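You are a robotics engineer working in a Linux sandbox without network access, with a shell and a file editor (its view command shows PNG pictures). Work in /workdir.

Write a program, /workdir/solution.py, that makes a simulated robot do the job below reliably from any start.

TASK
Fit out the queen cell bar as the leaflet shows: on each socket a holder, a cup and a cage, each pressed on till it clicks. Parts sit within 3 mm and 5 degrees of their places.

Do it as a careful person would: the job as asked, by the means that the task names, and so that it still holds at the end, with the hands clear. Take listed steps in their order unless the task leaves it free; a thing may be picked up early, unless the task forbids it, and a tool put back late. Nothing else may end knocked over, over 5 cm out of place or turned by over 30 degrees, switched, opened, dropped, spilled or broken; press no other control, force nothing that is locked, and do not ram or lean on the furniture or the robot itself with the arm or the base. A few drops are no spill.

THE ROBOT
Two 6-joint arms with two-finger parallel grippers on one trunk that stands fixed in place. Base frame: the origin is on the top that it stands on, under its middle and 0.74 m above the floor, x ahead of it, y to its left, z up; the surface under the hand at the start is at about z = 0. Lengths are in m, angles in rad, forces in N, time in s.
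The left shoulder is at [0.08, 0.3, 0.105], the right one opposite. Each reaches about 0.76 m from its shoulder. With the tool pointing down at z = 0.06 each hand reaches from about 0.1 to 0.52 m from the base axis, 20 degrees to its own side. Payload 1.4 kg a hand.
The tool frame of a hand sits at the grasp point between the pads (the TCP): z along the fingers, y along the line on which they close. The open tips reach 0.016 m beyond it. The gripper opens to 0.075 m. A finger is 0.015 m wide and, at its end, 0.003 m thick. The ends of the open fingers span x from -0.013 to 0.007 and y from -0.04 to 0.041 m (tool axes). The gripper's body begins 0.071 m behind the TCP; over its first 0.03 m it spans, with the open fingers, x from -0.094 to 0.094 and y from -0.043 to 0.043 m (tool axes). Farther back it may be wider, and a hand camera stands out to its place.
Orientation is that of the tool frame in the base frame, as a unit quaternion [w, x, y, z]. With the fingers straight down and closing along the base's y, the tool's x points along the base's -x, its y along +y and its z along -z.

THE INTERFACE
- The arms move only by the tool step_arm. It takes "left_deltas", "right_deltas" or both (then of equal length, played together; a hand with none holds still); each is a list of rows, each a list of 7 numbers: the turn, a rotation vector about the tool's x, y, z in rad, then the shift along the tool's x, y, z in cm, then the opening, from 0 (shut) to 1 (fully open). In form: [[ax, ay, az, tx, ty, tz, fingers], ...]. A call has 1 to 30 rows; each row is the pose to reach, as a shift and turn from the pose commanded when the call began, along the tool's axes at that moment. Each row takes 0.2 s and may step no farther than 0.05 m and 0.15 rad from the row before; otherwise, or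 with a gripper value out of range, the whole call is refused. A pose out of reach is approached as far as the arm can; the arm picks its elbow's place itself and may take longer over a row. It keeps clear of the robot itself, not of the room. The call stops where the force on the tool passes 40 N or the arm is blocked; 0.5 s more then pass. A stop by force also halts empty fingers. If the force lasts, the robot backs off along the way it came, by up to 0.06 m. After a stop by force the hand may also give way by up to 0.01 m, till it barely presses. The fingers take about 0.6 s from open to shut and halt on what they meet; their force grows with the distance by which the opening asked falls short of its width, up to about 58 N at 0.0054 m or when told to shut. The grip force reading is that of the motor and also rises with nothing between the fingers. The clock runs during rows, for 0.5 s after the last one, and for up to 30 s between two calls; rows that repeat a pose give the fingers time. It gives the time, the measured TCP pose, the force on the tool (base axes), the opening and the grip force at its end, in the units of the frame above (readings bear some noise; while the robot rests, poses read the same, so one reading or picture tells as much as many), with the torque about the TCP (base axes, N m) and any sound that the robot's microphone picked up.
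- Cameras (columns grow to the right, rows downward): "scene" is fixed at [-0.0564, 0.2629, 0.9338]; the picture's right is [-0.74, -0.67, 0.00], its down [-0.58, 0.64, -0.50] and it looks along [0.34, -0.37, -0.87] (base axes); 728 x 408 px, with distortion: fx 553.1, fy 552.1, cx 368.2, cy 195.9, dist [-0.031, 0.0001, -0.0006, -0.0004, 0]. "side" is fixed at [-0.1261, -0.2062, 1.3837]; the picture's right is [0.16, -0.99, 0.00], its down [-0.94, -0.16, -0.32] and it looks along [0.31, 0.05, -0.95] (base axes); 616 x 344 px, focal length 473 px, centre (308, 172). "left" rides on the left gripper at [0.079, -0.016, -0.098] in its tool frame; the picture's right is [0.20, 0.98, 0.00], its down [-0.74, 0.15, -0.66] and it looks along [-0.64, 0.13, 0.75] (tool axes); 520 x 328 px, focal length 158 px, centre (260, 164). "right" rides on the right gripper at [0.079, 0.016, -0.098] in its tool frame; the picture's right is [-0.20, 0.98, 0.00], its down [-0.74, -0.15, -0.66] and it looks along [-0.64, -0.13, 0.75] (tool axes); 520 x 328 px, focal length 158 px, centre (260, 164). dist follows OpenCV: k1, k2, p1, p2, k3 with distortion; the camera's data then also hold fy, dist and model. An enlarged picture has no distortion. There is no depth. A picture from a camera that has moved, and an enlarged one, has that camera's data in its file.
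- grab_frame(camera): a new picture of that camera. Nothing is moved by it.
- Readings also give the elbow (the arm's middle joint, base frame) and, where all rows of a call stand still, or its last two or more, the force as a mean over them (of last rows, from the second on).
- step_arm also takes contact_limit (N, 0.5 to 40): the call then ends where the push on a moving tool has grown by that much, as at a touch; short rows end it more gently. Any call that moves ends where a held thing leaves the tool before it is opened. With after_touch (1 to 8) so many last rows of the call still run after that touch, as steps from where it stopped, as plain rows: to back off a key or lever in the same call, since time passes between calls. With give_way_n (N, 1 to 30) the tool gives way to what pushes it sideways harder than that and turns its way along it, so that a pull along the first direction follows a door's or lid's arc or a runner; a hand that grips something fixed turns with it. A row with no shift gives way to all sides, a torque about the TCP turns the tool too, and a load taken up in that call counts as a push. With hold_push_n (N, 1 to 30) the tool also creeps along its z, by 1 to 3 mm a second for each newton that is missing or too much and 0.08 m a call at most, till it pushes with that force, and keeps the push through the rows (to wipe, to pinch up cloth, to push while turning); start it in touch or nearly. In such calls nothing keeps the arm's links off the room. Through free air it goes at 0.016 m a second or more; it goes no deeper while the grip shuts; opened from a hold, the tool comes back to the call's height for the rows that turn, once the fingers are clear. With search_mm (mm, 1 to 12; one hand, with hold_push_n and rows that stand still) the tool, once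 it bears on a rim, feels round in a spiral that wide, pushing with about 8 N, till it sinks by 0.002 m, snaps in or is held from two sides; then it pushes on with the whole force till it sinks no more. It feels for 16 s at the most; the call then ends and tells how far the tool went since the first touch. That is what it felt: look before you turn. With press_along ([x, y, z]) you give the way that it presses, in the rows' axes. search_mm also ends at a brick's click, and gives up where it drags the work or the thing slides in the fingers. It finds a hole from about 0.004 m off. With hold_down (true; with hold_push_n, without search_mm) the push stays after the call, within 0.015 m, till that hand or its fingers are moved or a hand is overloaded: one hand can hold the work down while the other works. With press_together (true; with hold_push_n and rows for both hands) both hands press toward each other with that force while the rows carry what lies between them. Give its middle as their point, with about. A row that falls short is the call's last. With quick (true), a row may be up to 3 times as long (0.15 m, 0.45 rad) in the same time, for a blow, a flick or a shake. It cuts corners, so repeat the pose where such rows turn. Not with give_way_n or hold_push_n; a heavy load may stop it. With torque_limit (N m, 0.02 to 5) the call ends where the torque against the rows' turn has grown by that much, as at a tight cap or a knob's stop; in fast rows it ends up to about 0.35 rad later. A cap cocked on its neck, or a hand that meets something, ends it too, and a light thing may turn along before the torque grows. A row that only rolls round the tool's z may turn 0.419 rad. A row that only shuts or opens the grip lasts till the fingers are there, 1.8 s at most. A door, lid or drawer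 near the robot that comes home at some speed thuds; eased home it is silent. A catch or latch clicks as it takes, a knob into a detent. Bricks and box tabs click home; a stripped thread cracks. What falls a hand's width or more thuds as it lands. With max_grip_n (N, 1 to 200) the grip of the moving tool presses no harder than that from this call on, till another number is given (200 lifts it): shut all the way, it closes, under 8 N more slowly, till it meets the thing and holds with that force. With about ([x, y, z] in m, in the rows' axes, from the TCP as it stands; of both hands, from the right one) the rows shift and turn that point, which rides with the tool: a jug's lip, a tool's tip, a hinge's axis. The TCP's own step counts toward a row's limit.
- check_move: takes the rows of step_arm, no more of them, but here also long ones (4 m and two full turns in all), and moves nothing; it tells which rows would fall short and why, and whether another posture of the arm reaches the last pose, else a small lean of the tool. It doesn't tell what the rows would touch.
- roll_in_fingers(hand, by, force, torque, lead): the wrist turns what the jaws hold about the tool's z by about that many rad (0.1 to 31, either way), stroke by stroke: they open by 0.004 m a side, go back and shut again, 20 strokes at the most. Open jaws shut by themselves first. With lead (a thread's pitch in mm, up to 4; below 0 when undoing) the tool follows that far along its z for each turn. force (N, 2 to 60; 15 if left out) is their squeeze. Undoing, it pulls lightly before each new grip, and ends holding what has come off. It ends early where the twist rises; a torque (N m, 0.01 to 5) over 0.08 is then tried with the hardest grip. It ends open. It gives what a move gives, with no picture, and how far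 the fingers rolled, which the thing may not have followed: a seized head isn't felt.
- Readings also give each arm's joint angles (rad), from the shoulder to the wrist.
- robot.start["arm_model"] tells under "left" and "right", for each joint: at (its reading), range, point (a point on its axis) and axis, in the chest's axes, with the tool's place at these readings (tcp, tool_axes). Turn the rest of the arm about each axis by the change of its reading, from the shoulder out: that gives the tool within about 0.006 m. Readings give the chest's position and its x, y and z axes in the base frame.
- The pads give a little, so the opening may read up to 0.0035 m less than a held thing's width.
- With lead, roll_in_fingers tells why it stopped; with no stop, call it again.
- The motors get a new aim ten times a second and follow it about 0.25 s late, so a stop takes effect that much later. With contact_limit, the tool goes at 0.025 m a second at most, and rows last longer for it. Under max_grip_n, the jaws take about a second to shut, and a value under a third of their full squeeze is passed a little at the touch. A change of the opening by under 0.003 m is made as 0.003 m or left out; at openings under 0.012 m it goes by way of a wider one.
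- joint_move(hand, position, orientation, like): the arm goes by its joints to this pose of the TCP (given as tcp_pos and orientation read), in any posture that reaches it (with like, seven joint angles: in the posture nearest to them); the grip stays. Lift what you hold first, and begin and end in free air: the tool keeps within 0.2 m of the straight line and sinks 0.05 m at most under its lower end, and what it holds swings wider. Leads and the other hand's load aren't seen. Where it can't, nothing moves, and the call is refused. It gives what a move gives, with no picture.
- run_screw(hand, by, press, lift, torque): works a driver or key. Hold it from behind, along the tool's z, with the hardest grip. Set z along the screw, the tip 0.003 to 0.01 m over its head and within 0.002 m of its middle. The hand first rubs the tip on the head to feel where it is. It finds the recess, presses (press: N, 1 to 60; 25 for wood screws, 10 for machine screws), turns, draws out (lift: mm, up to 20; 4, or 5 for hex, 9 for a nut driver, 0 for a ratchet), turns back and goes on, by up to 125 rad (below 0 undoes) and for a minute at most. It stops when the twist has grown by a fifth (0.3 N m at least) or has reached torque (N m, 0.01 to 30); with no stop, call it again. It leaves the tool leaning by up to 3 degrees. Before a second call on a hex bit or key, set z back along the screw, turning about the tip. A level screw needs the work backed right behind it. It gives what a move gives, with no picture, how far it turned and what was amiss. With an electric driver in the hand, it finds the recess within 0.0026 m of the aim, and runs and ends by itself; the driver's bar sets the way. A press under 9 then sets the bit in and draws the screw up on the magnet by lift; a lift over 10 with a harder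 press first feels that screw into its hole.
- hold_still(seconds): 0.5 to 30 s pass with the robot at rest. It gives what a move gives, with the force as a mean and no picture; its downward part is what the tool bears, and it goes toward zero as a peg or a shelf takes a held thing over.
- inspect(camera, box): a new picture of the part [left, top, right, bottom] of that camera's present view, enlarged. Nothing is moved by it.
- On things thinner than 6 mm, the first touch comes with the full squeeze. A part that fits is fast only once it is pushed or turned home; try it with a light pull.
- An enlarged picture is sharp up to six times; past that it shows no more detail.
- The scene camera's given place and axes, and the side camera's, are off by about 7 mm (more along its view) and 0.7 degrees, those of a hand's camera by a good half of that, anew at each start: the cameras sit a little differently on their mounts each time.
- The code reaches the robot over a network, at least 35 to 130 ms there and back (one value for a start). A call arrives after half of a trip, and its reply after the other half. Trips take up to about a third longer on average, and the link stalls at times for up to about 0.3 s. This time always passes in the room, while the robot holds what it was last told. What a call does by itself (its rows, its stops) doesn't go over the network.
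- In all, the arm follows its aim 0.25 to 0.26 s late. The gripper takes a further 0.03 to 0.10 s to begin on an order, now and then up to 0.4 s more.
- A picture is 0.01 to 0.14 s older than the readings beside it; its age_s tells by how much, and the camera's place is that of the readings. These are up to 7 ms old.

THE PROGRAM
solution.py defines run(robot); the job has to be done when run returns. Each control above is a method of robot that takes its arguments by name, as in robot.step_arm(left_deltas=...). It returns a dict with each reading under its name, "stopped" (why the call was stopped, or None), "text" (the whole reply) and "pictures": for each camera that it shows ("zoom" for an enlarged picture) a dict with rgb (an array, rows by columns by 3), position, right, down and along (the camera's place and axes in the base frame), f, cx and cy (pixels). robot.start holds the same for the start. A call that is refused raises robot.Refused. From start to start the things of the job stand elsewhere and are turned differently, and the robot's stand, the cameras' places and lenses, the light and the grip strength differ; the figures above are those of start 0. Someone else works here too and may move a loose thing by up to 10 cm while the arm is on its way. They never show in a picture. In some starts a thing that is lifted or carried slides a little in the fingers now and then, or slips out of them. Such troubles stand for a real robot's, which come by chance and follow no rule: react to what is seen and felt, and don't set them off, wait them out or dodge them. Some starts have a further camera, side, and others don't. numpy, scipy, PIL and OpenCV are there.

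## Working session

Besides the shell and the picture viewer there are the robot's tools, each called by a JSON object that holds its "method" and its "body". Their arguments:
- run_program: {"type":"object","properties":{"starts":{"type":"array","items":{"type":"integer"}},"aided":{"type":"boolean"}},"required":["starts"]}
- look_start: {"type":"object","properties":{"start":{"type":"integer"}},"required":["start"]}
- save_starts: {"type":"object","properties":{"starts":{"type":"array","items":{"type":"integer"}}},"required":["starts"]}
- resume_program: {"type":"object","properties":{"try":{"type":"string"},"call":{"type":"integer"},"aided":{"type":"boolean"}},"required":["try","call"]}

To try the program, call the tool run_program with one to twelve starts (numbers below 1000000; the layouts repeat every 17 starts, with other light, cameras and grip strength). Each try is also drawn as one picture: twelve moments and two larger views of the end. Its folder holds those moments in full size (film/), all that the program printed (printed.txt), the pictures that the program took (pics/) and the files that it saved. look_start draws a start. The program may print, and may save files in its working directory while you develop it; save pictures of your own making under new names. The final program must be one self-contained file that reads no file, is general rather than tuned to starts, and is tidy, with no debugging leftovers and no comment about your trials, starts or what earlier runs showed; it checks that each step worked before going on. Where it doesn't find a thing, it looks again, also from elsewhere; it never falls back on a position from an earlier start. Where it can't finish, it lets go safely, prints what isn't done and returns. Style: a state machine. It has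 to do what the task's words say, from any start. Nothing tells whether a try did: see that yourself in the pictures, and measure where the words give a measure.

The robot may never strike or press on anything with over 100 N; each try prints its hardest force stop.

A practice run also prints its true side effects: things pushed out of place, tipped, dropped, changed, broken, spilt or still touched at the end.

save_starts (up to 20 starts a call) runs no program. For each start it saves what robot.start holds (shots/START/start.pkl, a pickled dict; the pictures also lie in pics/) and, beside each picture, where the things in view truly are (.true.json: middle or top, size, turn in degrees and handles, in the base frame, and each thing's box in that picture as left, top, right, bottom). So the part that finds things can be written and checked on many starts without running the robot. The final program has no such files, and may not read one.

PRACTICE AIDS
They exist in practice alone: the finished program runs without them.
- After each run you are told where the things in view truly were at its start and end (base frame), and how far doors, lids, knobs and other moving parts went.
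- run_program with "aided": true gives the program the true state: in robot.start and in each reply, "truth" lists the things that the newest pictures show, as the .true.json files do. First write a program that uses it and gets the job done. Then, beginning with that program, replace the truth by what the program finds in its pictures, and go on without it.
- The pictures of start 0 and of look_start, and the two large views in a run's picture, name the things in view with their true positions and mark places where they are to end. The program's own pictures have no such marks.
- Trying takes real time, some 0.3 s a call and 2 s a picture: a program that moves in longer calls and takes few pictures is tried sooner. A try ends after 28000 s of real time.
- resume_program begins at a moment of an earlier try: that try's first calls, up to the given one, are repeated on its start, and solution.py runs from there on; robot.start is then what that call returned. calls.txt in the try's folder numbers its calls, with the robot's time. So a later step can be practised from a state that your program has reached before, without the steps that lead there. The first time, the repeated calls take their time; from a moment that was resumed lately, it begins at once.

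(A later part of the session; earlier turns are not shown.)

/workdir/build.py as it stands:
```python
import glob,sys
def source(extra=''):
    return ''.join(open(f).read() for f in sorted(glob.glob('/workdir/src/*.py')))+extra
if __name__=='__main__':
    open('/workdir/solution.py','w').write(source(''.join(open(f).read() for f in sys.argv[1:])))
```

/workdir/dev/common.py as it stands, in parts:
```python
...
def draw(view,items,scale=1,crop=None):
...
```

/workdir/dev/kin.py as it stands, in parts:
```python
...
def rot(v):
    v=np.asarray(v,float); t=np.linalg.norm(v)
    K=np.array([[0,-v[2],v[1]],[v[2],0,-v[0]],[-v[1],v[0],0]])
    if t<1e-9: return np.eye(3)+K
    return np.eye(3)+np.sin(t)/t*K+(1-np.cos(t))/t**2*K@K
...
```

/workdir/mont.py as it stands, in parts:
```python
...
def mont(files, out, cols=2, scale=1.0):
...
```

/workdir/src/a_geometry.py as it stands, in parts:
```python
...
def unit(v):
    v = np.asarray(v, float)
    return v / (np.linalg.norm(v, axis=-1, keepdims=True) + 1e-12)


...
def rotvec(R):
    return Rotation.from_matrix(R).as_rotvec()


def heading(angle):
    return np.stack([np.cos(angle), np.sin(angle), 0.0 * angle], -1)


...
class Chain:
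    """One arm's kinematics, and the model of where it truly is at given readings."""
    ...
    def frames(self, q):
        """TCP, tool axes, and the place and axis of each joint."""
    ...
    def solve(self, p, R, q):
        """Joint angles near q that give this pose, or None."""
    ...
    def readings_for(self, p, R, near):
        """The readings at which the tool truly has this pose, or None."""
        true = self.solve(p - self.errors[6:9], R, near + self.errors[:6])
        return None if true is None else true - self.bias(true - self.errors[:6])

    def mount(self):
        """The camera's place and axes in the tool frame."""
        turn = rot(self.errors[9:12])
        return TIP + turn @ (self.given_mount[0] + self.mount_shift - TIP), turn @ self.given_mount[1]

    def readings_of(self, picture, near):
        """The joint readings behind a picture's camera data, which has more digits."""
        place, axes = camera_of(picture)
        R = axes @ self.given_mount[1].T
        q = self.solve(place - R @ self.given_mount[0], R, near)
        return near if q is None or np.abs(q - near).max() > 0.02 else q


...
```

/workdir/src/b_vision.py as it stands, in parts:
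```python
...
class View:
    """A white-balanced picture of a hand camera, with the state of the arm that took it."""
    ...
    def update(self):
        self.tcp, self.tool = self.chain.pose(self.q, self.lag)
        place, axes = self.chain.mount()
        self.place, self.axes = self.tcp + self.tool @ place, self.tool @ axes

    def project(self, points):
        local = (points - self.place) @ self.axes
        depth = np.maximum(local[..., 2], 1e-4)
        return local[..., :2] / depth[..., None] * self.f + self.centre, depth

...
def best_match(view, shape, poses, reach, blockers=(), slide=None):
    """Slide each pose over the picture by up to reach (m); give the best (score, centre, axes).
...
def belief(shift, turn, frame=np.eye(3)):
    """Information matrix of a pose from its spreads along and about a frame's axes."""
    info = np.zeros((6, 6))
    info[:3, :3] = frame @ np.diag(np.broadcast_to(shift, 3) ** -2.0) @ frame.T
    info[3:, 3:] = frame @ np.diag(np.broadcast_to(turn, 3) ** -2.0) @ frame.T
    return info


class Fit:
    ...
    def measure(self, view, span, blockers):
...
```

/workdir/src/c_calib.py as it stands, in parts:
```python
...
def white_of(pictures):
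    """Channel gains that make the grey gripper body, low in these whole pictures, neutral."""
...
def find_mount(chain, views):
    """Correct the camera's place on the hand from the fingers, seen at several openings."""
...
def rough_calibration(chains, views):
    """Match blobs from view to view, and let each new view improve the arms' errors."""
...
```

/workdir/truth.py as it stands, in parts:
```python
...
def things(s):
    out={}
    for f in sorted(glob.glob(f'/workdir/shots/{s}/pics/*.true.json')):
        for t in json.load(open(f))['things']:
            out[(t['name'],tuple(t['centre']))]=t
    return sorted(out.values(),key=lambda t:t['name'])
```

View /workdir/start0/pics/000_scene.png

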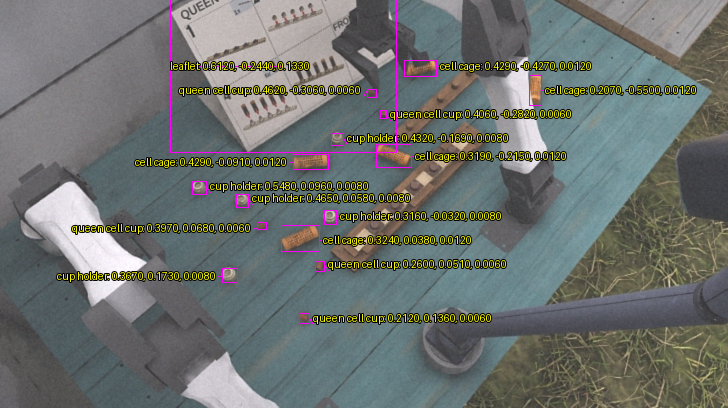

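```bash
cd /workdir; cat truth.py; cat mont.py; ls runs | head -50; ls v | head -80; python3 -c "
from truth import things
import json
for t in things(0): print(t)
"
```

```text
import json,glob
def things(s):
    out={}
    for f in sorted(glob.glob(f'/workdir/shots/{s}/pics/*.true.json')):
        for t in json.load(open(f))['things']:
            out[(t['name'],tuple(t['centre']))]=t
    return sorted(out.values(),key=lambda t:t['name'])
import sys, cv2, numpy as np
def mont(files, out, cols=2, scale=1.0):
    ims=[cv2.imread(f) if isinstance(f,str) else f for f in files]
    ims=[cv2.resize(i,None,fx=scale,fy=scale,interpolation=cv2.INTER_CUBIC) if scale!=1 else i for i in ims]
    h=max(i.shape[0] for i in ims); w=max(i.shape[1] for i in ims)
    rows=(len(ims)+cols-1)//cols
    M=np.zeros((rows*h,cols*w,3),np.uint8)
    for k,i in enumerate(ims):
        r,c=divmod(k,cols); M[r*h:r*h+i.shape[0],c*w:c*w+i.shape[1]]=i
    cv2.imwrite(out,M)
if __name__=='__main__':
    mont(sys.argv[4:],sys.argv[1],int(sys.argv[2]),float(sys.argv[3]))
002_start9
003_start9
004_start6
004_start9
005_start14
006_start9
007_start0
007_start1
007_start11
007_start14
007_start15
007_start3
007_start4
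007_start7
a.png
b.png
c.png
{'name': 'cell cage', 'centre': [0.324, 0.038, 0.012], 'size': [0.023, 0.023, 0.066], 'yaw': 161.0, 'tilt': 90, 'foot_top_z': [-0.001, 0.025], 'box': [238, 154, 260, 170]}
{'name': 'cell cage', 'centre': [0.207, -0.55, 0.012], 'size': [0.023, 0.023, 0.066], 'yaw': -149.0, 'tilt': 90, 'foot_top_z': [-0.001, 0.024], 'box': [425, 221, 448, 237]}
{'name': 'cell cage', 'centre': [0.319, -0.215, 0.012], 'size': [0.023, 0.023, 0.066], 'yaw': 107.0, 'tilt': 90, 'foot_top_z': [-0.001, 0.024], 'box': [325, 165, 335, 187]}
{'name': 'cell cage', 'centre': [0.429, -0.091, 0.012], 'size': [0.023, 0.023, 0.066], 'yaw': 141.0, 'tilt': 90, 'foot_top_z': [-0.002, 0.025], 'box': [286, 127, 305, 147]}
{'name': 'cell cage', 'centre': [0.429, -0.427, 0.012], 'size': [0.023, 0.023, 0.066], 'yaw': -33.0, 'tilt': 90, 'foot_top_z': [-0.002, 0.025], 'box': [392, 144, 413, 163]}
{'name': 'cup holder', 'centre': [0.316, -0.032, 0.008], 'size': [0.024, 0.024, 0.016], 'yaw': -165.0, 'tilt': 0, 'foot_top_z': [0.0, 0.017], 'box': [267, 164, 275, 172]}
{'name': 'cup holder', 'centre': [0.432, -0.169, 0.008], 'size': [0.024, 0.024, 0.016], 'yaw': 177.0, 'tilt': 0, 'foot_top_z': [0.0, 0.017], 'box': [317, 136, 324, 145]}
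{'name': 'cup holder', 'centre': [0.367, 0.173, 0.008], 'size': [0.024, 0.024, 0.016], 'yaw': -149.0, 'tilt': 0, 'foot_top_z': [0.0, 0.017], 'box': [205, 139, 213, 147]}
{'name': 'cup holder', 'centre': [0.465, 0.058, 0.008], 'size': [0.024, 0.024, 0.016], 'yaw': -5.0, 'tilt': 0, 'foot_top_z': [0.0, 0.017], 'box': [248, 116, 256, 124]}
{'name': 'cup holder', 'centre': [0.548, 0.096, 0.008], 'size': [0.024, 0.024, 0.016], 'yaw': 151.0, 'tilt': 0, 'foot_top_z': [0.0, 0.017], 'box': [241, 91, 249, 99]}
{'name': 'leaflet', 'centre': [0.612, -0.244, 0.133], 'size': [0.42, 0.193, 0.265], 'yaw': -97.0, 'tilt': 0, 'foot_top_z': [0.0, 0.265], 'box': [281, 14, 440, 136]}
{'name': 'queen cell cup', 'centre': [0.212, 0.136, 0.006], 'size': [0.012, 0.012, 0.014], 'yaw': 10.0, 'tilt': 90, 'foot_top_z': [0.0, 0.012]}
{'name': 'queen cell cup', 'centre': [0.26, 0.051, 0.006], 'size': [0.012, 0.012, 0.014], 'yaw': -66.0, 'tilt': 90, 'foot_top_z': [0.0, 0.012]}
{'name': 'queen cell cup', 'centre': [0.462, -0.306, 0.006], 'size': [0.012, 0.012, 0.014], 'yaw': -175.0, 'tilt': 90, 'foot_top_z': [0.0, 0.012]}
{'name': 'queen cell cup', 'centre': [0.397, 0.068, 0.006], 'size': [0.012, 0.012, 0.014], 'yaw': 55.0, 'tilt': 90, 'foot_top_z': [0.0, 0.012]}
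{'name': 'queen cell cup', 'centre': [0.406, -0.282, 0.006], 'size': [0.012, 0.012, 0.014], 'yaw': -50.0, 'tilt': 90, 'foot_top_z': [0.0, 0.012]}
```

```bash
cd /workdir; head -c 1500 runs/007_start0/calls.txt; echo; tail -n 3 runs/007_start0/calls.txt; python3 -c "
import pickle
d=pickle.load(open('runs/007_start0/log.pkl','rb'))
r=d['log'][1]['r']
for k,v in r.items():
    if k not in('truth','pictures'): print(k,':',v)
print(d['model']['right'])
"; cat dev/t1.py
```

```text
1 1.1 s joint_move
2 2.2 s step_arm
3 2.4 s inspect
4 3.8 s step_arm
5 4.0 s inspect
6 5.2 s step_arm
7 5.4 s inspect
8 7.0 s hold_still
9 7.2 s inspect
10 7.3 s inspect
11 7.5 s inspect
12 7.7 s inspect
13 8.9 s joint_move
14 10.6 s hold_still
15 10.7 s inspect
16 10.9 s inspect
17 11.0 s inspect
18 11.2 s inspect
19 12.2 s joint_move
20 13.9 s hold_still
21 14.0 s inspect
22 14.2 s inspect
23 14.3 s inspect
24 14.5 s inspect
25 15.8 s joint_move
26 17.6 s hold_still
27 17.7 s inspect
28 17.9 s inspect
29 18.0 s inspect
30 18.2 s inspect
31 19.4 s joint_move
32 21.1 s hold_still
33 21.4 s inspect
34 21.6 s inspect
35 21.8 s inspect
36 21.9 s inspect
37 23.1 s joint_move
38 24.7 s hold_still
39 24.9 s inspect
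40 25.0 s inspect
41 25.2 s inspect
42 25.3 s inspect
43 26.6 s joint_move
44 28.2 s hold_still
45 28.4 s inspect
46 28.5 s inspect
47 28.7 s inspect
48 28.9 s inspect
49 30.3 s joint_move
50 32.0 s hold_still
51 32.2 s inspect
52 32.3 s inspect
53 32.5 s inspect
54 32.6 s inspect
55 33.9 s joint_move
56 35.1 s joint_move
57 36.1 s step_arm
58 36.3 s inspect
59 37.6 s step_arm
60 37.7 s inspect
61 39.0 s step_arm
62 39.1 s inspect
63 40.8 s hold_still
64 40.9 s inspect
65 41.1 s inspect
66 41.2 s inspect
67 41.4 s inspect
68 42.6 s joint_move
69 44.3 s hold_still
70 44.6 s inspect
71 44.8 s inspect
72 44.9 s inspect
73 45.1 s inspect
74 46.2 s joint_move
75 47.8 s hold_still
76 48.0 s inspect
77 48.1 s inspect
78 48.3 s inspect
79 48.4 s inspect
80 49.8 s joint_move
81 5
103 62.5 s inspect
104 63.6 s joint_move
105 63.8 s grab_frame
stopped : None
text : time_s: 10.6
left_tcp_pos: [0.3971, 0.2937, 0.1115]
left_orientation: [-0.006, -0.004, 1.0, -0.007]
left_force: [1.1, -0.2, 0.3]
left_mean force: [0.22, 0.03, 0.05]
left_wrist_torque: [-0.02, -0.01, 0.01]
left_finger_gap: 0.075
left_grasp_force: 0.1
left_joint angles: [0.009, 0.438, 0.0, 1.346, 1.37, 1.557, 0.019]
left_elbow: [0.192, 0.299, 0.344]
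right_tcp_pos: [0.4006, -0.2931, 0.1265]
right_orientation: [-0.052, -0.195, 0.972, -0.122]
right_force: [-6.3, -1.5, -3.9]
right_mean force: [-6.06, -1.48, -3.51]
right_wrist_torque: [0.1, -0.13, -0.05]
right_finger_gap: 0.0
right_grasp_force: 41.0
right_joint angles: [0.168, 0.52, 0.0, 1.213, 1.506, 1.819, -0.215]
right_elbow: [0.209, -0.275, 0.3339]
chest position: [-0.0, -0.0001, 0.1052]
chest axes: [[1.0, 0.0, 0.0], [0.0, 1.0, 0.0], [0.0, 0.0, 1.0]]
time_s : 10.6
left_tcp_pos : [0.3971, 0.2937, 0.1115]
left_orientation : [-0.006, -0.004, 1.0, -0.007]
left_force : [1.1, -0.2, 0.3]
left_mean force : [0.22, 0.03, 0.05]
left_wrist_torque : [-0.02, -0.01, 0.01]
left_finger_gap : 0.075
left_grasp_force : 0.1
left_joint angles : [0.009, 0.438, 0.0, 1.346, 1.37, 1.557, 0.019]
left_elbow : [0.192, 0.299, 0.344]
right_tcp_pos : [0.4006, -0.2931, 0.1265]
right_orientation : [-0.052, -0.195, 0.972, -0.122]
right_force : [-6.3, -1.5, -3.9]
right_mean force : [-6.06, -1.48, -3.51]
right_wrist_torque : [0.1, -0.13, -0.05]
right_finger_gap : 0.0
right_grasp_force : 41.0
right_joint angles : [0.168, 0.52, 0.0, 1.213, 1.506, 1.819, -0.215]
right_elbow : [0.209, -0.275, 0.3339]
chest position : [-0.0, -0.0001, 0.1052]
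chest axes : [[1.0, 0.0, 0.0], [0.0, 1.0, 0.0], [0.0, 0.0, 1.0]]
{'at': [0.0103, 0.45361, 0.0, 1.28613, 1.41825, 1.55963, 0.0192], 'range': [[-2.58309, 3.01942], [-1.53589, 2.05949], [0.0, 0.0], [0.03491, 3.05433], [-1.53589, 1.53589], [0.03491, 3.10669], [-2.05949, 2.05949]], 'point': [[0.06, -0.3, -0.0409], [0.08, -0.2998, 0.0], [0.08, -0.2998, 0.0], [0.1957, -0.2986, 0.2373], [0.4473, -0.296, 0.2553], [0.4855, -0.2956, 0.1806], [0.4455, -0.2957, 0.146]], 'axis': [[0.0, 0.0, 1.0], [-0.0102, 0.9999, 0.0], [0.0, 0.0, 0.0], [-0.0102, 0.9999, 0.0], [-0.0102, 0.9999, 0.0], [-0.9998, -0.0102, 0.0165], [-0.0167, 0.011, -0.9998]], 'slides': [False, False, False, False, False, False, False], 'tcp': [0.3993, -0.2938, 0.0157], 'tool_axes': [[-0.9998, 0.009, 0.0168], [0.0091, 0.9999, 0.0108], [-0.0167, 0.011, -0.9998]]}
from common import *
for s in (0,1,3,4,7,11,14,15):
    chains,views,gv=load_survey(s);t=time.time()
    for h,ch in chains.items(): print(s,h,'%.2f'%find_mount(ch,gv[h]),ch.mount_shift*1e3,end=' ')
    t1=time.time();adj=rough_calibration(list(chains.values()),views)
    T=things(s);e=[]
    for k,m in enumerate(adj.marks):
        X=np.array([t['centre'] for t in T if t['name'].endswith(m['name'])]);n=sum(x[1]==k for x in adj.sightings)
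        if len(X): d=X-m['place'];d=d[np.linalg.norm(d,axis=1).argmin()];e.append('%s%d(%.0f,%.0f)'%(m['name'][0],n,d[0]*1e3,d[1]*1e3))
    print('t %.1f %.1f'%(t1-t,time.time()-t1),len(adj.sightings),'rms',np.median(np.abs(adj.misses),0),'patches',sum(m['name']=='patch' for m in adj.marks),'\n  ',' '.join(e))
```

```bash
cd /workdir; mkdir -p exp; cat > src/d_arm.py <<'EOF'


# ---------------------------------------------------------------- one arm

class Arm:
    """Moves one arm in closed loop on its joint readings, and takes its camera's pictures."""

    FRICTION = np.array([0.006, 0.011, 0.016, 0.012, 0.014, 0.012])   # rad that a moving joint trails
    FULL_GAP = 0.075

    def __init__(self, robot, side):
        start = robot.start
        self.robot, self.side = robot, side
        self.lens = start["pictures"][side]
        self.chain = Chain(start["arm_model"][side], np.array(start["chest position"]), self.lens)
        self.white = white_of([self.lens])
        self.trail = {1: self.FRICTION.copy(), -1: self.FRICTION.copy()}
        self.lag, self.opening = np.zeros(6), 1.0
        self.q = np.array(start[side + "_joint angles"])[Chain.JOINTS]
        self.aim = self.q.copy()
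        self.note(start)

    def note(self, reply):
        q = np.array(reply[self.side + "_joint angles"])[Chain.JOINTS]
        self.lag = np.where(np.abs(q - self.q) > 0.003, np.sign(q - self.q), self.lag)
        self.q, self.gap = q, reply[self.side + "_finger_gap"]
        self.reply = reply
        return reply

    def pose(self):
        return self.chain.pose(self.q, self.lag)

    def command(self, aim):
        self.aim = np.clip(aim, self.chain.low, self.chain.high)
        p, R, _, _ = self.chain.frames(self.aim)
        return self.note(self.robot.joint_move(
            hand=self.side, position=p.tolist(), orientation=np.roll(Rotation.from_matrix(R).as_quat(), 1).tolist(),
            like=np.insert(self.aim, 2, 0).tolist()))

    def rest(self, seconds=0.5):
        return self.note(self.robot.hold_still(seconds=seconds))

    def go(self, goal, tolerance=0.004, rounds=3):
        """Bring the readings to goal, leading each joint by what friction makes it trail."""
        for _ in range(rounds):
            miss = goal - self.q
            way = np.sign(miss) * (np.abs(miss) > tolerance)
            if not way.any():
                break
            lead = np.where(way > 0, self.trail[1], -self.trail[-1])
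            self.command(np.where(way != 0, goal + lead, self.q + 0.6 * (self.aim - self.q)))
            self.rest()
            for sign in (1, -1):
                behind = sign * (self.aim - self.q)
                learn = (way == sign) & (np.abs(behind - self.FRICTION) < 0.02)
                self.trail[sign] += learn * 0.6 * (behind + 0.001 * (sign * (goal - self.q) > 0) - self.trail[sign])
        return np.abs(goal - self.q).max()

    def rows(self, rows, **options):
        return self.note(self.robot.step_arm(**{self.side + "_deltas": rows}, **options))

    def fingers(self, gap, **options):
        self.opening = float(np.clip(gap / self.FULL_GAP, 0, 1))
        return self.rows([[0] * 6 + [self.opening]] * 3, **options)

    def picture(self, left, top, width):
        box = [left, top, left + width, top + int(width * 164 / 260 + 0.5)]
        return self.robot.inspect(camera=self.side, box=box)["pictures"]["zoom"]

    def view_of(self, picture):
        self.q = self.chain.readings_of(picture, self.q)
        return View(picture, self.white, self.chain, self.q, self.lag, self.gap)

    def wide_view(self):
        """The whole field of view at twice the resolution."""
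        tiles = [[self.picture(x, y, 260) for x in (0, 260)] for y in (0, 164)]
        rgb = np.vstack([np.hstack([tile["rgb"] for tile in row]) for row in tiles])
        return self.view_of({**tiles[0][0], "rgb": rgb})

    def close_view(self, points, margin):
        """An enlarged view of these points with margin (m) around them."""
        p, R = self.pose()
        place, axes = self.chain.mount()
        local = (np.atleast_2d(points) - p - R @ place) @ R @ axes
        depth = np.maximum(local[:, 2:], 0.03)
        uv = local[:, :2] / depth * self.lens["f"] + [self.lens["cx"], self.lens["cy"]]
        pad = margin * self.lens["f"] / depth
        low, high = (uv - pad).min(0), (uv + pad).max(0)
        width = int(np.clip(max((high - low) * [1, 260 / 164]), 87, 520))
        size = np.array([width, int(width * 164 / 260 + 0.5)])
        corner = np.clip(np.rint((low + high - size) / 2), 0, [520, 328] - size).astype(int)
        return self.view_of(self.picture(int(corner[0]), int(corner[1]), width))
EOF
cat > exp/base.py <<'EOF'
import pickle,os,time
np.set_printoptions(precision=2,suppress=True,linewidth=200)
VIEWS=[(0,.22,.16,0,0,0),(0,.31,.14,-.2,-.3,.4),(30,.32,.13,0,.25,-.5),(55,.33,.15,0,-.2,.3),(65,.19,.13,-.15,0,-.4),(30,.2,.12,.35,0,.6),(30,.22,.1,-.1,.35,0)]
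def survey(robot,sides=('right','left')):
    arms={h:Arm(robot,h) for h in sides};views=[]
    for h,a in arms.items():
        sg=-1 if h=='right' else 1
        for i,(az,r,z,pitch,side,roll) in enumerate(VIEWS+([(-35,.3,.15,0,0,-.3)] if sg<0 else [])):
            A=rot([0,0,-sg*np.radians(az)])
            p=np.array([.06,sg*.3,0])+A@[r,0,z]; R=A@rot([0,-pitch,0])@rot([-sg*side,0,0])@rot([0,0,-sg*roll])@TOOL_DOWN
            q=a.chain.solve(p,R,a.chain.at)
            if q is None: print('noik',h,i);continue
            a.go(q,rounds=1)
            if i==0:
                gv=[];home=q
                for o in(.075,.025,0):
                    a.fingers(o);gv.append(a.view_of(a.picture(190,110,140)))
                print(h,'mount',find_mount(a.chain,gv),a.chain.mount_shift*1e3)
            views.append(a.wide_view())
        a.go(home,rounds=1);a.home=home
    adj=rough_calibration([a.chain for a in arms.values()],views)
    return arms,views,adj
def save(name,obj):
    def strip(o):
        if isinstance(o,Arm): d=dict(o.__dict__);d.pop('robot');d.pop('reply');d['chain']=strip(d['chain']);return ('#Arm',d)
        if isinstance(o,Chain): return ('#Chain',o.__dict__)
        if isinstance(o,View):
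            d=dict(o.__dict__);d['layers']={};d['chain']=strip(d['chain']);d['rgb']=d['rgb'].astype(np.float16);return('#View',d)
        if isinstance(o,dict): return {k:strip(v) for k,v in o.items()}
        if isinstance(o,(list,tuple)): return [strip(v) for v in o]
        return o
    pickle.dump(strip(obj),open(name,'wb'))
def load(name,robot=None):
    chains={}
    def build(o):
        if isinstance(o,tuple) and o[0] in('#Arm','#Chain','#View'):
            if o[0]=='#Chain' and id(o[1]) in chains: return chains[id(o[1])]
            x=object.__new__({'#Arm':Arm,'#Chain':Chain,'#View':View}[o[0]]);x.__dict__.update(o[1])
            if o[0]=='#Chain': chains[id(o[1])]=x
            else: x.chain=build(x.chain)
            if o[0]=='#Arm': x.robot=robot
            if o[0]=='#View': x.rgb=x.rgb.astype(np.float32)
            return x
        if isinstance(o,dict): return {k:build(v) for k,v in o.items()}
        if isinstance(o,list): return [build(v) for v in o]
        return o
    return build(pickle.load(open(name,'rb')))
def toolR(az,tilt):
    "camera on side az (deg); tilt>0: camera down"
    return rot([0,0,np.radians(az-180)])@rot([0,-np.radians(tilt),0])@TOOL_DOWN
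def goto(a,p,R,rounds=2,tol=.004):
    q=a.chain.readings_for(np.array(p,float),R,a.q)
    if q is None: q=a.chain.readings_for(np.array(p,float),R,a.chain.at)
    if q is None: print('NO IK',p);return False
    a.go(q,tol,rounds);return True
def sound(r): return [l for l in r['text'].split('\n') if not l.startswith(('left_','right_','chest','time_s'))]
EOF
cat > exp/e1.py <<'EOF'
def run(robot):
    arms,views,adj=survey(robot)
    a=arms['right'];out=[]
    for m in adj.marks: print(m['name'],m['place']*1e3)
    def shot(name,target,az,tilt,z,back,margins):
        R=toolR(az,tilt);p=np.array(target)*[1,1,0]+UP*z+heading(np.radians(az))*back
        goto(a,p+UP*.05,R,1)
        if goto(a,p,R):
            for m in margins: out.append((name,np.array(target),a.close_view(np.array(target),m)))
        goto(a,p+UP*.06,R,1)
    S=[.235,-.18,.034]
    shot('socket',S,180,0,.075,0,[.018,.07])
    shot('socket',S,135,35,.085,-.01,[.018,.07])
    shot('socket',[.235,-.068,.034],90+180,40,.085,-.01,[.018,.07])
    shot('holder',[.316,-.032,.008],200,0,.045,0,[.018])
    shot('holder',[.316,-.032,.008],270,40,.06,-.03,[.018])
    shot('cup',[.406,-.282,.006],180,0,.045,0,[.018])
    shot('cup',[.406,-.282,.006],130,35,.055,-.02,[.018])
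    shot('cup',[.406,-.282,.006],220,35,.055,-.02,[.018])
    shot('cage',[.319,-.215,.012],180,0,.065,0,[.04])
    shot('cage',[.319,-.215,.012],130,30,.075,-.02,[.04])
    shot('cage',[.319,-.215,.012],260,30,.075,-.02,[.04])
    a.go(a.home,rounds=1)
    save('state.pkl',dict(arms=arms,views=views,marks=adj.marks,out=out))
EOF
python3 build.py exp/base.py exp/e1.py; python3 -c "import solution"
```

```text
(no output)
```

{"method": "run_program", "body": {"starts": [0], "aided": true}}

```text
start 0: the program ran to its end; ended at 153 s after 192 calls; force stops 0; side effects: none; picture: runs/008_start0/film.png
truly, at the start (base frame, m): cup holder middle [0.316, -0.032, 0.008], turned -165.0 degrees; queen cell cup middle [0.212, 0.136, 0.006], turned 10.0 degrees; cell cage middle [0.324, 0.038, 0.012], turned 161.0 degrees; cup holder middle [0.432, -0.169, 0.008], turned 177.0 degrees; queen cell cup middle [0.26, 0.051, 0.006], turned -66.0 degrees; cell cage middle [0.207, -0.55, 0.012], turned -149.0 degrees; cup holder middle [0.367, 0.173, 0.008], turned -149.0 degrees; queen cell cup middle [0.462, -0.306, 0.006], turned -175.0 degrees; cell cage middle [0.319, -0.215, 0.012], turned 107.0 degrees; cup holder middle [0.465, 0.058, 0.008], turned -5.0 degrees; queen cell cup middle [0.397, 0.068, 0.006], turned 55.0 degrees; cell cage middle [0.429, -0.091, 0.012], turned 141.0 degrees; cup holder middle [0.548, 0.096, 0.008], turned 151.0 degrees; queen cell cup middle [0.406, -0.282, 0.006], turned -50.0 degrees; cell cage middle [0.429, -0.427, 0.012], turned -33.0 degrees; leaflet middle [0.612, -0.244, 0.133], turned -97.0 degrees
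truly, at the end (base frame, m): cup holder middle [0.316, -0.032, 0.008], turned -165.0 degrees; queen cell cup middle [0.212, 0.136, 0.006], turned 10.0 degrees; cell cage middle [0.324, 0.038, 0.012], turned 161.0 degrees; cup holder middle [0.432, -0.169, 0.008], turned 177.0 degrees; queen cell cup middle [0.26, 0.051, 0.006], turned -66.0 degrees; cell cage middle [0.207, -0.55, 0.012], turned -149.0 degrees; cup holder middle [0.367, 0.173, 0.008], turned -149.0 degrees; queen cell cup middle [0.462, -0.306, 0.006], turned -175.0 degrees; cell cage middle [0.319, -0.215, 0.012], turned 107.0 degrees; cup holder middle [0.465, 0.058, 0.008], turned -5.0 degrees; queen cell cup middle [0.397, 0.068, 0.006], turned 55.0 degrees; cell cage middle [0.429, -0.091, 0.012], turned 141.0 degrees; cup holder middle [0.548, 0.096, 0.008], turned 151.0 degrees; queen cell cup middle [0.406, -0.282, 0.006], turned -50.0 degrees; cell cage middle [0.429, -0.427, 0.012], turned -33.0 degrees; cell bar middle [0.235, -0.18, 0.024], turned -90.0 degrees
right mount 0.5 [-6.1  -4.18  6.8 ]
noik right 1
left mount 0.4305555555555556 [-2.6   2.39  4.76]
noik left 1
holder [ 417.06 -167.61    8.99]
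holder [ 340.3  -201.99    9.03]
holder [302.84 -30.59   9.38]
holder [ 198.09 -553.78    9.22]
holder [ 411.75 -436.98    9.  ]
holder [531.36  96.21   8.86]
holder [449.34  58.13   8.84]
holder [352.62 172.81   8.98]
cup [ 448.08 -301.19    5.63]
cup [ 392.16 -277.4     5.99]
holder [429.32 -85.35   9.  ]
patch [222.85 -32.06  23.66]
holder [ 415.2  -165.94    8.93]
cup [248.18  51.01   6.58]
holder [ 323.63 -212.25    9.  ]
patch [ 222.35 -322.37   23.84]
holder [207.74  19.52   9.  ]
cup [383.88  68.57   6.  ]
cup [200.   134.62   6.09]
```

```bash
cd /workdir; cat >> dev/common.py <<'EOF'
exec(open('/workdir/exp/base.py').read())
def bgr(v): return np.ascontiguousarray(np.clip(v.rgb,0,255).astype(np.uint8)[:,:,::-1])
EOF
cd dev; python3 -c "
from common import *
d=load('../runs/008_start0/state.pkl')
o=d['out'];print([(n,round(v.f)) for n,t,v in o])
mont([bgr(v) for n,t,v in o[:6]],'../v/a.png',2,1.3)
mont([bgr(v) for n,t,v in o[6:]],'../v/b.png',2,1.3)
"
```

```text
[('socket', 942), ('socket', 347), ('socket', 942), ('socket', 280), ('socket', 942), ('socket', 270), ('holder', 942), ('holder', 874), ('cup', 942), ('cup', 942), ('cup', 942), ('cage', 640), ('cage', 484), ('cage', 489)]
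```

View /workdir/v/a.png

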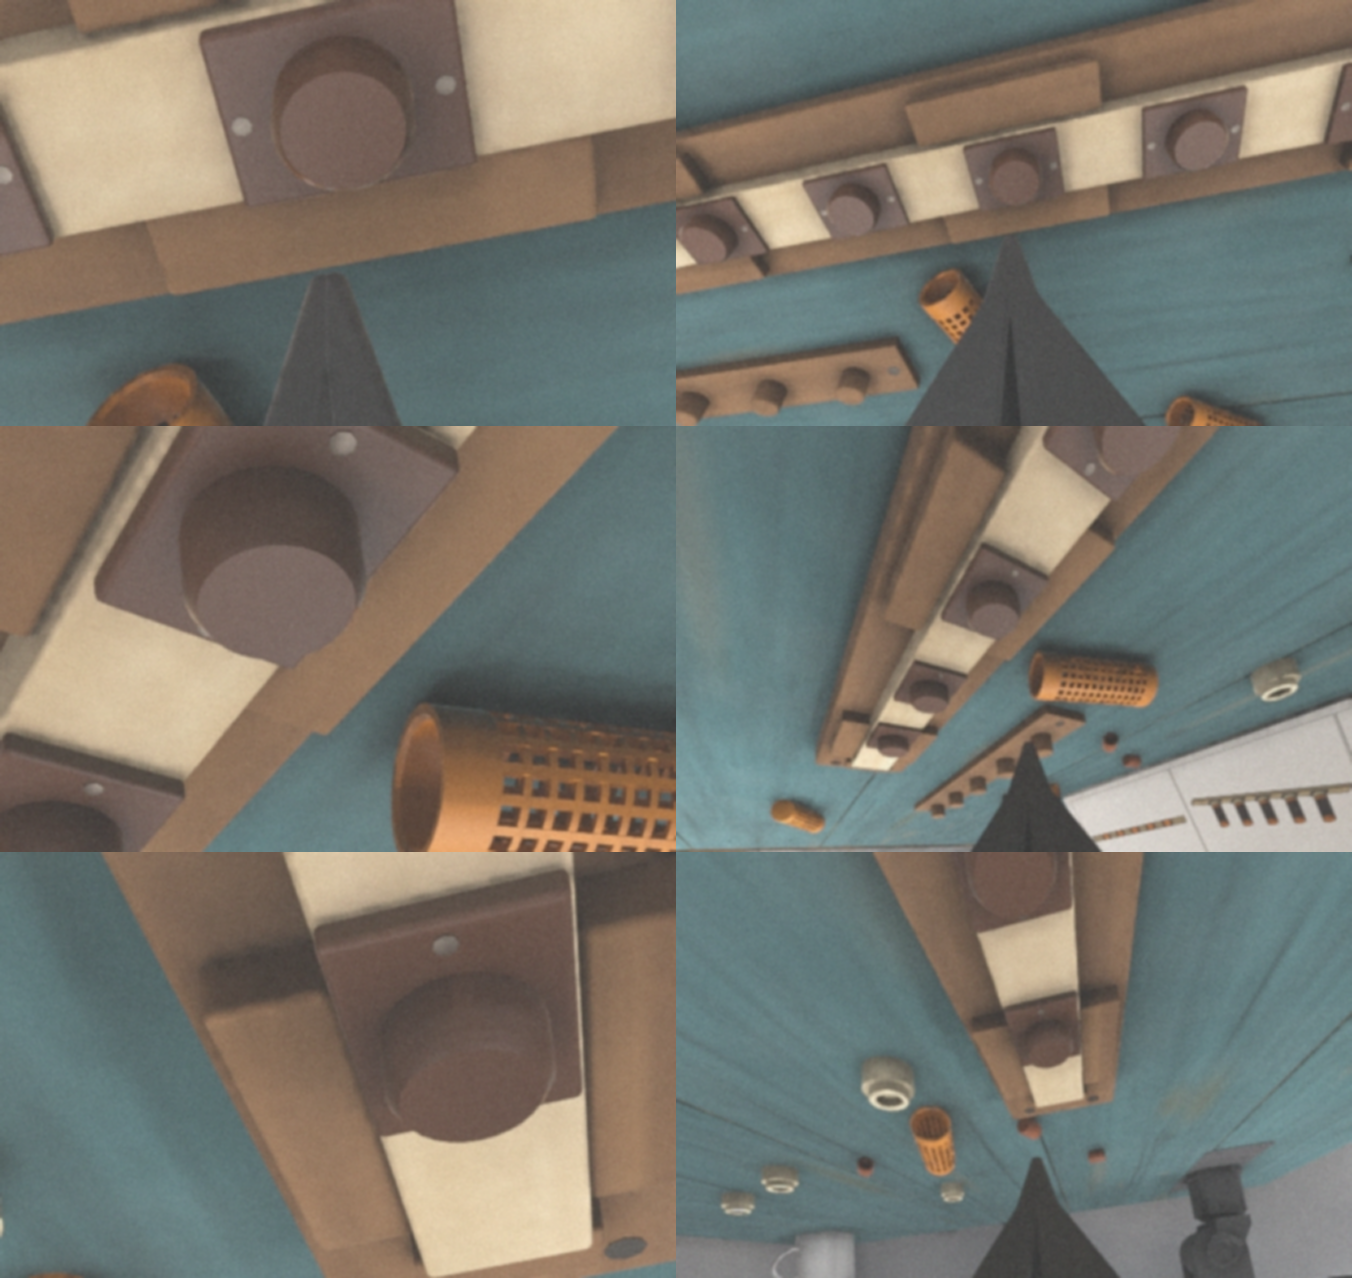

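View /workdir/v/b.png

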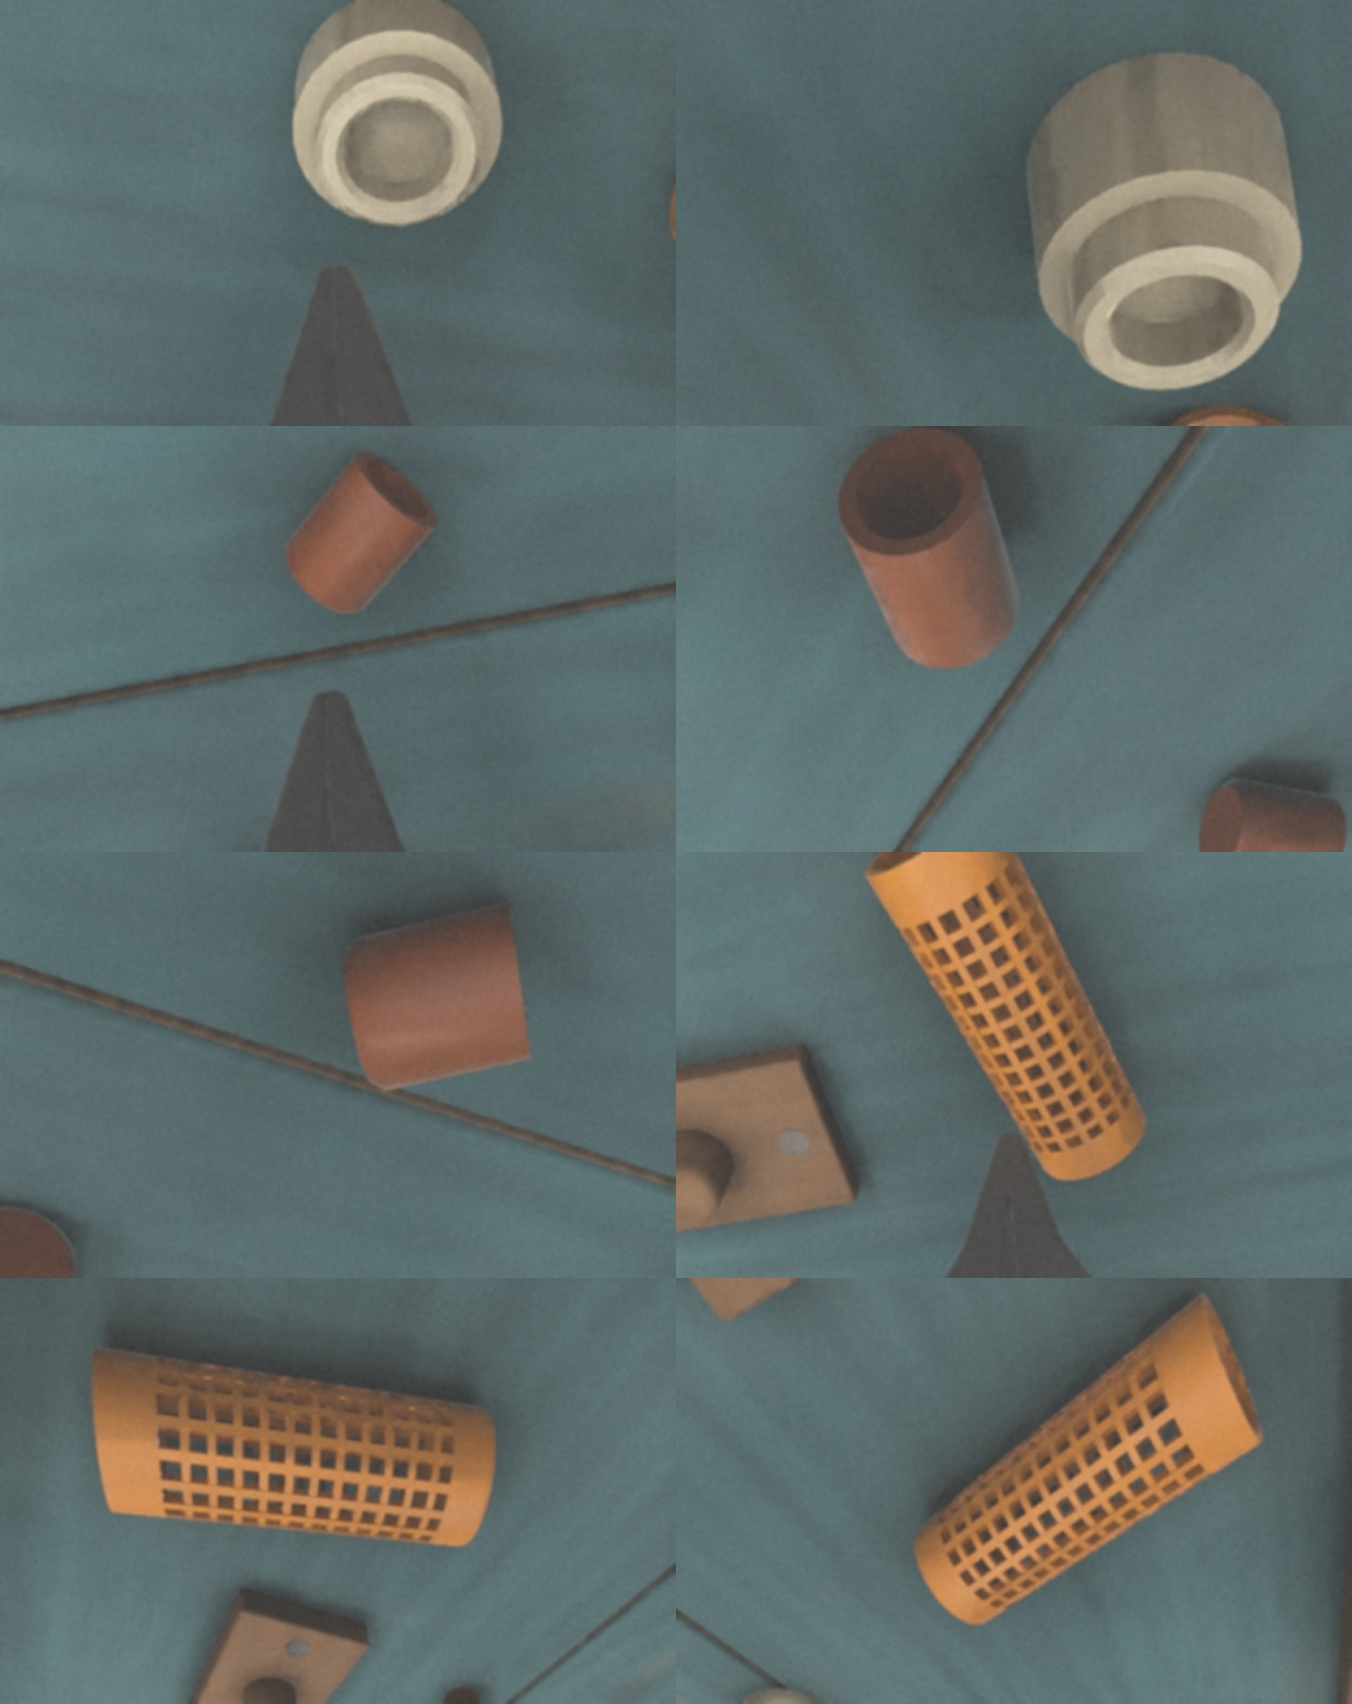

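```bash
cd /workdir/dev; cat > geo.py <<'EOF'
from common import *
from scipy.optimize import least_squares
d=load('../runs/008_start0/state.pkl');o=d['out']
V=[v for n,t,v in o]
def px(k,x,y):
    if k<6: r,c=divmod(k,2)
    else: r,c=divmod(k-6,2)
    return (np.array([x-676*c,y-426*r])+.5)/1.3-.5
# points: view, image xy, function of params (in bar frame, x along +y base)
def sol(obs,names,x0,origin,axes):
    ks=sorted({k for k,*_ in obs})
    def res(x):
        P=dict(zip(names,x));out=[]
        for k,xy,f in obs:
            j=len(names)+6*ks.index(k);t=x[j:j+3];R=rot(x[j+3:j+6]*1e-2)@axes
            g=f(P)
            if isinstance(g,tuple):
                h,r=g;a=np.linspace(0,2*np.pi,1440);pts=heading(a)*r+UP*h
                uv=V[k].project(origin[k]+(t+pts@R.T)/1000)[0];e=uv-px(k,*xy);i=(e**2).sum(1).argmin();tn=unit(uv[(i+1)%1439]-uv[i-1]);out.append(e[i,0]*tn[1]-e[i,1]*tn[0])
            else: out+=list(V[k].project(origin[k]+(t+R@np.array(g,float))/1000)[0]-px(k,*xy))
        for j in range(len(ks)):
            b=len(names)+6*j;out+=list(x[b:b+3]/20)+list(x[b+3:b+6]/2)
        return np.array(out)
    r=least_squares(res,np.r_[x0,np.zeros(6*len(ks))],diff_step=1e-3,loss='soft_l1')
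    print(dict(zip(names,np.round(r.x,2))),'rms',r.fun.std(),'\n',r.x[len(names):].reshape(-1,6))
W=12
A=rot([0,0,np.pi/2])  # x -> +y, y -> -x (near side)
obs=[(0,(201,38),lambda P:[P['a'],W,P['h']]),(0,(246,205),lambda P:[P['a'],-W,P['h']]),(0,(474,161),lambda P:[-P['a'],-W,P['h']]),
(0,(52,243),lambda P:[P['p']-P['a'],-W,P['h']]),(0,(241,126),lambda P:[P['n'],0,P['h']]),(0,(446,86),lambda P:[-P['n'],0,P['h']]),(0,(3,175),lambda P:[P['p']-P['n'],0,P['h']])]
obs+=[(0,xy,lambda P:(P['H'],P['r2'])) for xy in((280,128),(343,70),(406,125),(343,186))]
obs+=[(0,xy,lambda P:(P['h'],P['r'])) for xy in((340,36),(298,52),(385,50))]
obs+=[(4,(316,930),lambda P:[-P['a'],-W,0]),(4,(571,871),lambda P:[-P['a'],W,0]),(4,(382,1136),lambda P:[P['a'],-W,P['h']]),(4,(582,1099),lambda P:[P['a'],W,P['h']]),(4,(445,945),lambda P:[-P['n'],0,P['h']]),(4,(427,1276),lambda P:[P['e'],-W,0]),(4,(592,1247),lambda P:[P['e'],W,0])]
obs+=[(4,xy,lambda P:(P['h'],P['r'])) for xy in((468,973),(405,1000),(535,995))]
obs+=[(4,xy,lambda P:(P['H'],P['r2'])) for xy in((463,1142),(480,1043),(408,1120))]
obs+=[(2,(343,443),lambda P:[P['n'],0,P['h']]),(2,(95,590),lambda P:[-P['a'],W,P['h']]),(2,(458,468),lambda P:[P['a'],-W,P['h']]),(2,(183,797),lambda P:[P['a']-P['p'],-W,P['h']]),(2,(184,783),lambda P:[P['a']-P['p'],-W,0]),(2,(6,735),lambda P:[P['a']-P['p'],W,0]),(2,(94,789),lambda P:[P['n']-P['p'],0,P['h']])]
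obs+=[(2,xy,lambda P:(P['H'],P['r2'])) for xy in((195,605),(280,545),(359,595),(270,661))]
obs+=[(2,xy,lambda P:(P['h'],P['r'])) for xy in((272,467),(205,493),(340,493))]
off=np.array([-.013,0,0])
sol(obs,['a','h','p','n','H','r','r2','e'],[15,3,56,12,11,8,7,40],{k:np.array([.235,y,.024])+off for k,y in((0,-.18),(2,-.18),(4,-.068))},A)
obs=[(6,xy,lambda P:(P['s'],12)) for xy in((292,128),(502,120),(395,31),(320,62))]+[(6,xy,lambda P:(8,P['r'])) for xy in((322,153),(477,150),(398,82),(398,226))]+[(6,xy,lambda P:(8,P['b'])) for xy in((336,152),(461,148),(398,96),(398,203))]+[(6,(400,184),lambda P:(P['f'],P['b'])),(6,(394,71),lambda P:(P['s'],P['r']))]
obs+=[(7,xy,lambda P:(P['s'],12)) for xy in((1038,278),(1302,248),(1172,169),(1090,195))]+[(7,xy,lambda P:(8,P['r'])) for xy in((1083,330),(1279,305),(1185,246),(1170,389))]+[(7,xy,lambda P:(8,P['b'])) for xy in((1110,326),(1255,310),(1185,275),(1175,366))]+[(7,(1165,323),lambda P:(P['f'],P['b'])),(7,(1175,195),lambda P:(P['s'],P['r']))]+[(7,xy,lambda P:(-8,12)) for xy in((1165,53),(1080,80),(1250,82))]
sol(obs,['s','r','b','f'],[3,9,6,3],{k:np.array([.303,-.031,.008]) for k in(6,7)},np.eye(3))
EOF
python3 geo.py
```

```text
{'a': np.float64(15.58), 'h': np.float64(2.3), 'p': np.float64(58.35), 'n': np.float64(12.94), 'H': np.float64(9.88), 'r': np.float64(8.64), 'r2': np.float64(8.09), 'e': np.float64(55.87)} rms 17.82559546963266 
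 [[   5.76    1.72   -8.07 -290.42   -1.7  -131.16]
 [   8.73   -3.61   -5.66   -1.02    2.22   -0.12]
 [   1.86   14.36   -4.19    1.76    2.15    0.44]]
{'s': np.float64(2.65), 'r': np.float64(8.82), 'b': np.float64(6.64), 'f': np.float64(2.46)} rms 2.2380890605998003 
 [[ 2.69  3.89 -4.35  0.06  0.7   0.01]
 [ 2.18  7.95 -0.76  1.98 -3.65 -0.01]]
```

```bash
cd /workdir/dev; python3 - <<'EOF'
s=open('geo.py').read()
s=s.replace("""obs=[(0,(201,38),lambda P:[P['a'],W,P['h']]),(0,(246,205),lambda P:[P['a'],-W,P['h']]),(0,(474,161),lambda P:[-P['a'],-W,P['h']]),
(0,(52,243),lambda P:[P['p']-P['a'],-W,P['h']]),(0,(241,126),lambda P:[P['n'],0,P['h']]),(0,(446,86),lambda P:[-P['n'],0,P['h']]),(0,(3,175),lambda P:[P['p']-P['n'],0,P['h']])]""",
"""obs=[(0,(203,42),lambda P:[-P['a'],W,P['h']]),(0,(246,205),lambda P:[-P['a'],-W,P['h']]),(0,(474,161),lambda P:[P['a'],-W,P['h']]),
(0,(52,243),lambda P:[P['a']-P['p'],-W,P['h']]),(0,(241,126),lambda P:[-P['n'],0,P['h']]),(0,(446,86),lambda P:[P['n'],0,P['h']]),(0,(3,175),lambda P:[P['n']-P['p'],0,P['h']])]""")
s=s.replace("diff_step=1e-3,","jac='3-point',x_scale=1.,")
s+="""
"""
s=s.replace("'rms',r.fun.std(),","'rms',r.fun.std(),r.fun,")
open('geo.py','w').write(s)
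EOF
python3 geo.py
```

```text
{'a': np.float64(15.78), 'h': np.float64(2.43), 'p': np.float64(60.13), 'n': np.float64(13.35), 'H': np.float64(9.86), 'r': np.float64(8.84), 'r2': np.float64(7.97), 'e': np.float64(57.03)} rms 1.759918485420721 [-2.46 -0.83  0.93  0.68 -0.15  0.28 -0.2   0.98  1.2  -1.68 -1.96 -2.72  0.2  -1.48  0.04 -0.21 -0.54 -0.8   0.85  0.57  0.51  0.32 -0.26 -1.7   0.63 -0.06  2.55  0.19 -0.29  1.87 -1.72  3.04 -0.04
 -3.17 -0.22  0.12 -1.03 -2.54  0.27  2.49 -3.31 -0.49 -0.99  0.43 10.84  2.65  3.67  1.44  1.04 -0.43 -0.62  0.01  0.61 -1.06 -1.75  0.54 -1.22  0.99  0.91  1.09 -0.76  0.03  0.42  0.09 -0.65 -0.08
  1.63  0.09  0.43 -0.17 -0.27  0.85  0.87  0.67  0.09  0.72 -0.21  0.35  0.93  0.17] 
 [[  8.34   1.8  -12.95  -0.15   3.25   0.18]
 [  8.64  -3.33  -5.43   1.69   1.75   1.35]
 [  1.86  14.31  -4.17   0.69   1.87   0.34]]
{'s': np.float64(2.65), 'r': np.float64(8.82), 'b': np.float64(6.64), 'f': np.float64(2.46)} rms 2.2379211961487164 [ 0.17  0.46 -0.28  1.35 -1.75 -0.7  -1.6   0.89  2.54  2.15  2.45 -4.05 -0.23 -9.12  0.38  0.33 -3.38  2.1   0.36  0.69  4.32  0.21 -1.26  0.8  -3.06 -5.96  0.1   0.5  -0.65  0.86 -2.31  0.13  0.19
 -0.22  0.03  0.35  0.    0.11  0.4  -0.04  0.99 -1.82 -0.01] 
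 [[ 2.69  3.89 -4.35  0.06  0.7   0.01]
 [ 2.18  7.96 -0.76  1.98 -3.65 -0.01]]
```

```bash
cd /workdir/dev; cat > geo2.py <<'EOF'
from common import *
from scipy.optimize import minimize
d=load('../runs/008_start0/state.pkl');o=d['out']
V=[v for n,t,v in o]
A=rot([0,0,np.pi/2])
class B2:
    name,layer='bar','bright'
    def __init__(s,p,a,h,L,w=12): s.p,s.a,s.h,s.L,s.w=np.array([p,a,h,L,w])/1e3
    def edges(s,eye):
        rows=[]
        for so in (np.arange(5)-2)*s.p:
            for sg in(-1,1):
                x=so+sg*s.a;z=s.h if (x-eye[0])*sg<0 else 0.
                rows+=[(x,y,z,0,1,0,-sg,0,0) for y in np.linspace(-.01,.01,12)]
        for g in(np.arange(6)-2.5)*s.p:
            for sg in(-1,1): rows+=[(g+x,sg*s.w,0,1,0,0,0,sg,0) for x in np.linspace(-.011,.011,12)]
        for sg in(-1,1): rows+=[(sg*s.L,y,0,0,1,0,sg,0,0) for y in np.linspace(-.01,.01,12)]
        return np.array(rows,float)
def cost(f,views):
    c=0
    for v in views:
        t=f.measure(v,.0005,())
        if t: c+=np.mean(np.where(t[2]>0,np.minimum((t[1]/t[3])**2,1),1))
    return c
C={}
sh=B2(60,15.8,2.4,168)
for k in(1,3,5):
    c=np.array([.2255,-.178,.018]);s,c,ax=best_match(V[k],sh,[(c+UP*dz,A@rot([0,0,a])) for dz in(-.006,0,.006) for a in(-.03,0,.03)],.015,slide=UP)
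    for _ in range(2): f=Fit([V[k],V[k-1]],sh,c,ax,belief(.01,.05),reach=.002);c,ax=f.centre,f.axes
    C[k]=c,ax;print(k,s,f.support,c*1e3,np.degrees(rotvec(ax@A.T)))
def obj(x):
    sh=B2(*x);return sum(cost(Fit([V[k],V[k-1]],sh,*C[k],belief(.01,.05),reach=.001),[V[k],V[k-1]]) for k in C)
x0=np.array([60,15.8,2.4,168]);r=minimize(obj,x0,method='Nelder-Mead',options=dict(initial_simplex=np.vstack([x0,x0+np.diag([.5,.4,.4,2])]),maxfev=150));print(r.x,r.fun)
sh=B2(*r.x);ims=[]
for k in C:
    f=Fit([V[k],V[k-1]],sh,*C[k],belief(.01,.05));print(f.support,f.centre*1e3)
    ims+=[draw(V[j],[(sh,f.centre,f.axes)],2) for j in(k-1,k)]
mont(ims,'../v/a.png',2,.7)
EOF
python3 geo2.py
```

```text
1 0.6810614763871707 0.7374517374517374 [ 227.74 -177.97   15.88] [ 0.25 -4.1   0.09]
3 0.7548849245784798 0.569620253164557 [ 224.62 -175.63   27.67] [1.25 4.87 1.09]
5 0.9036650019796775 0.19230769230769232 [ 228.16 -167.7     1.77] [4.3  0.31 1.03]
[ 61.43  15.16   2.7  165.4 ] 2.1765660782413008
0.6764705882352942 [ 226.49 -178.19   18.85]
0.6311475409836066 [ 227.71 -182.29   22.18]
0.3885350318471338 [ 228.06 -171.66    3.04]
```

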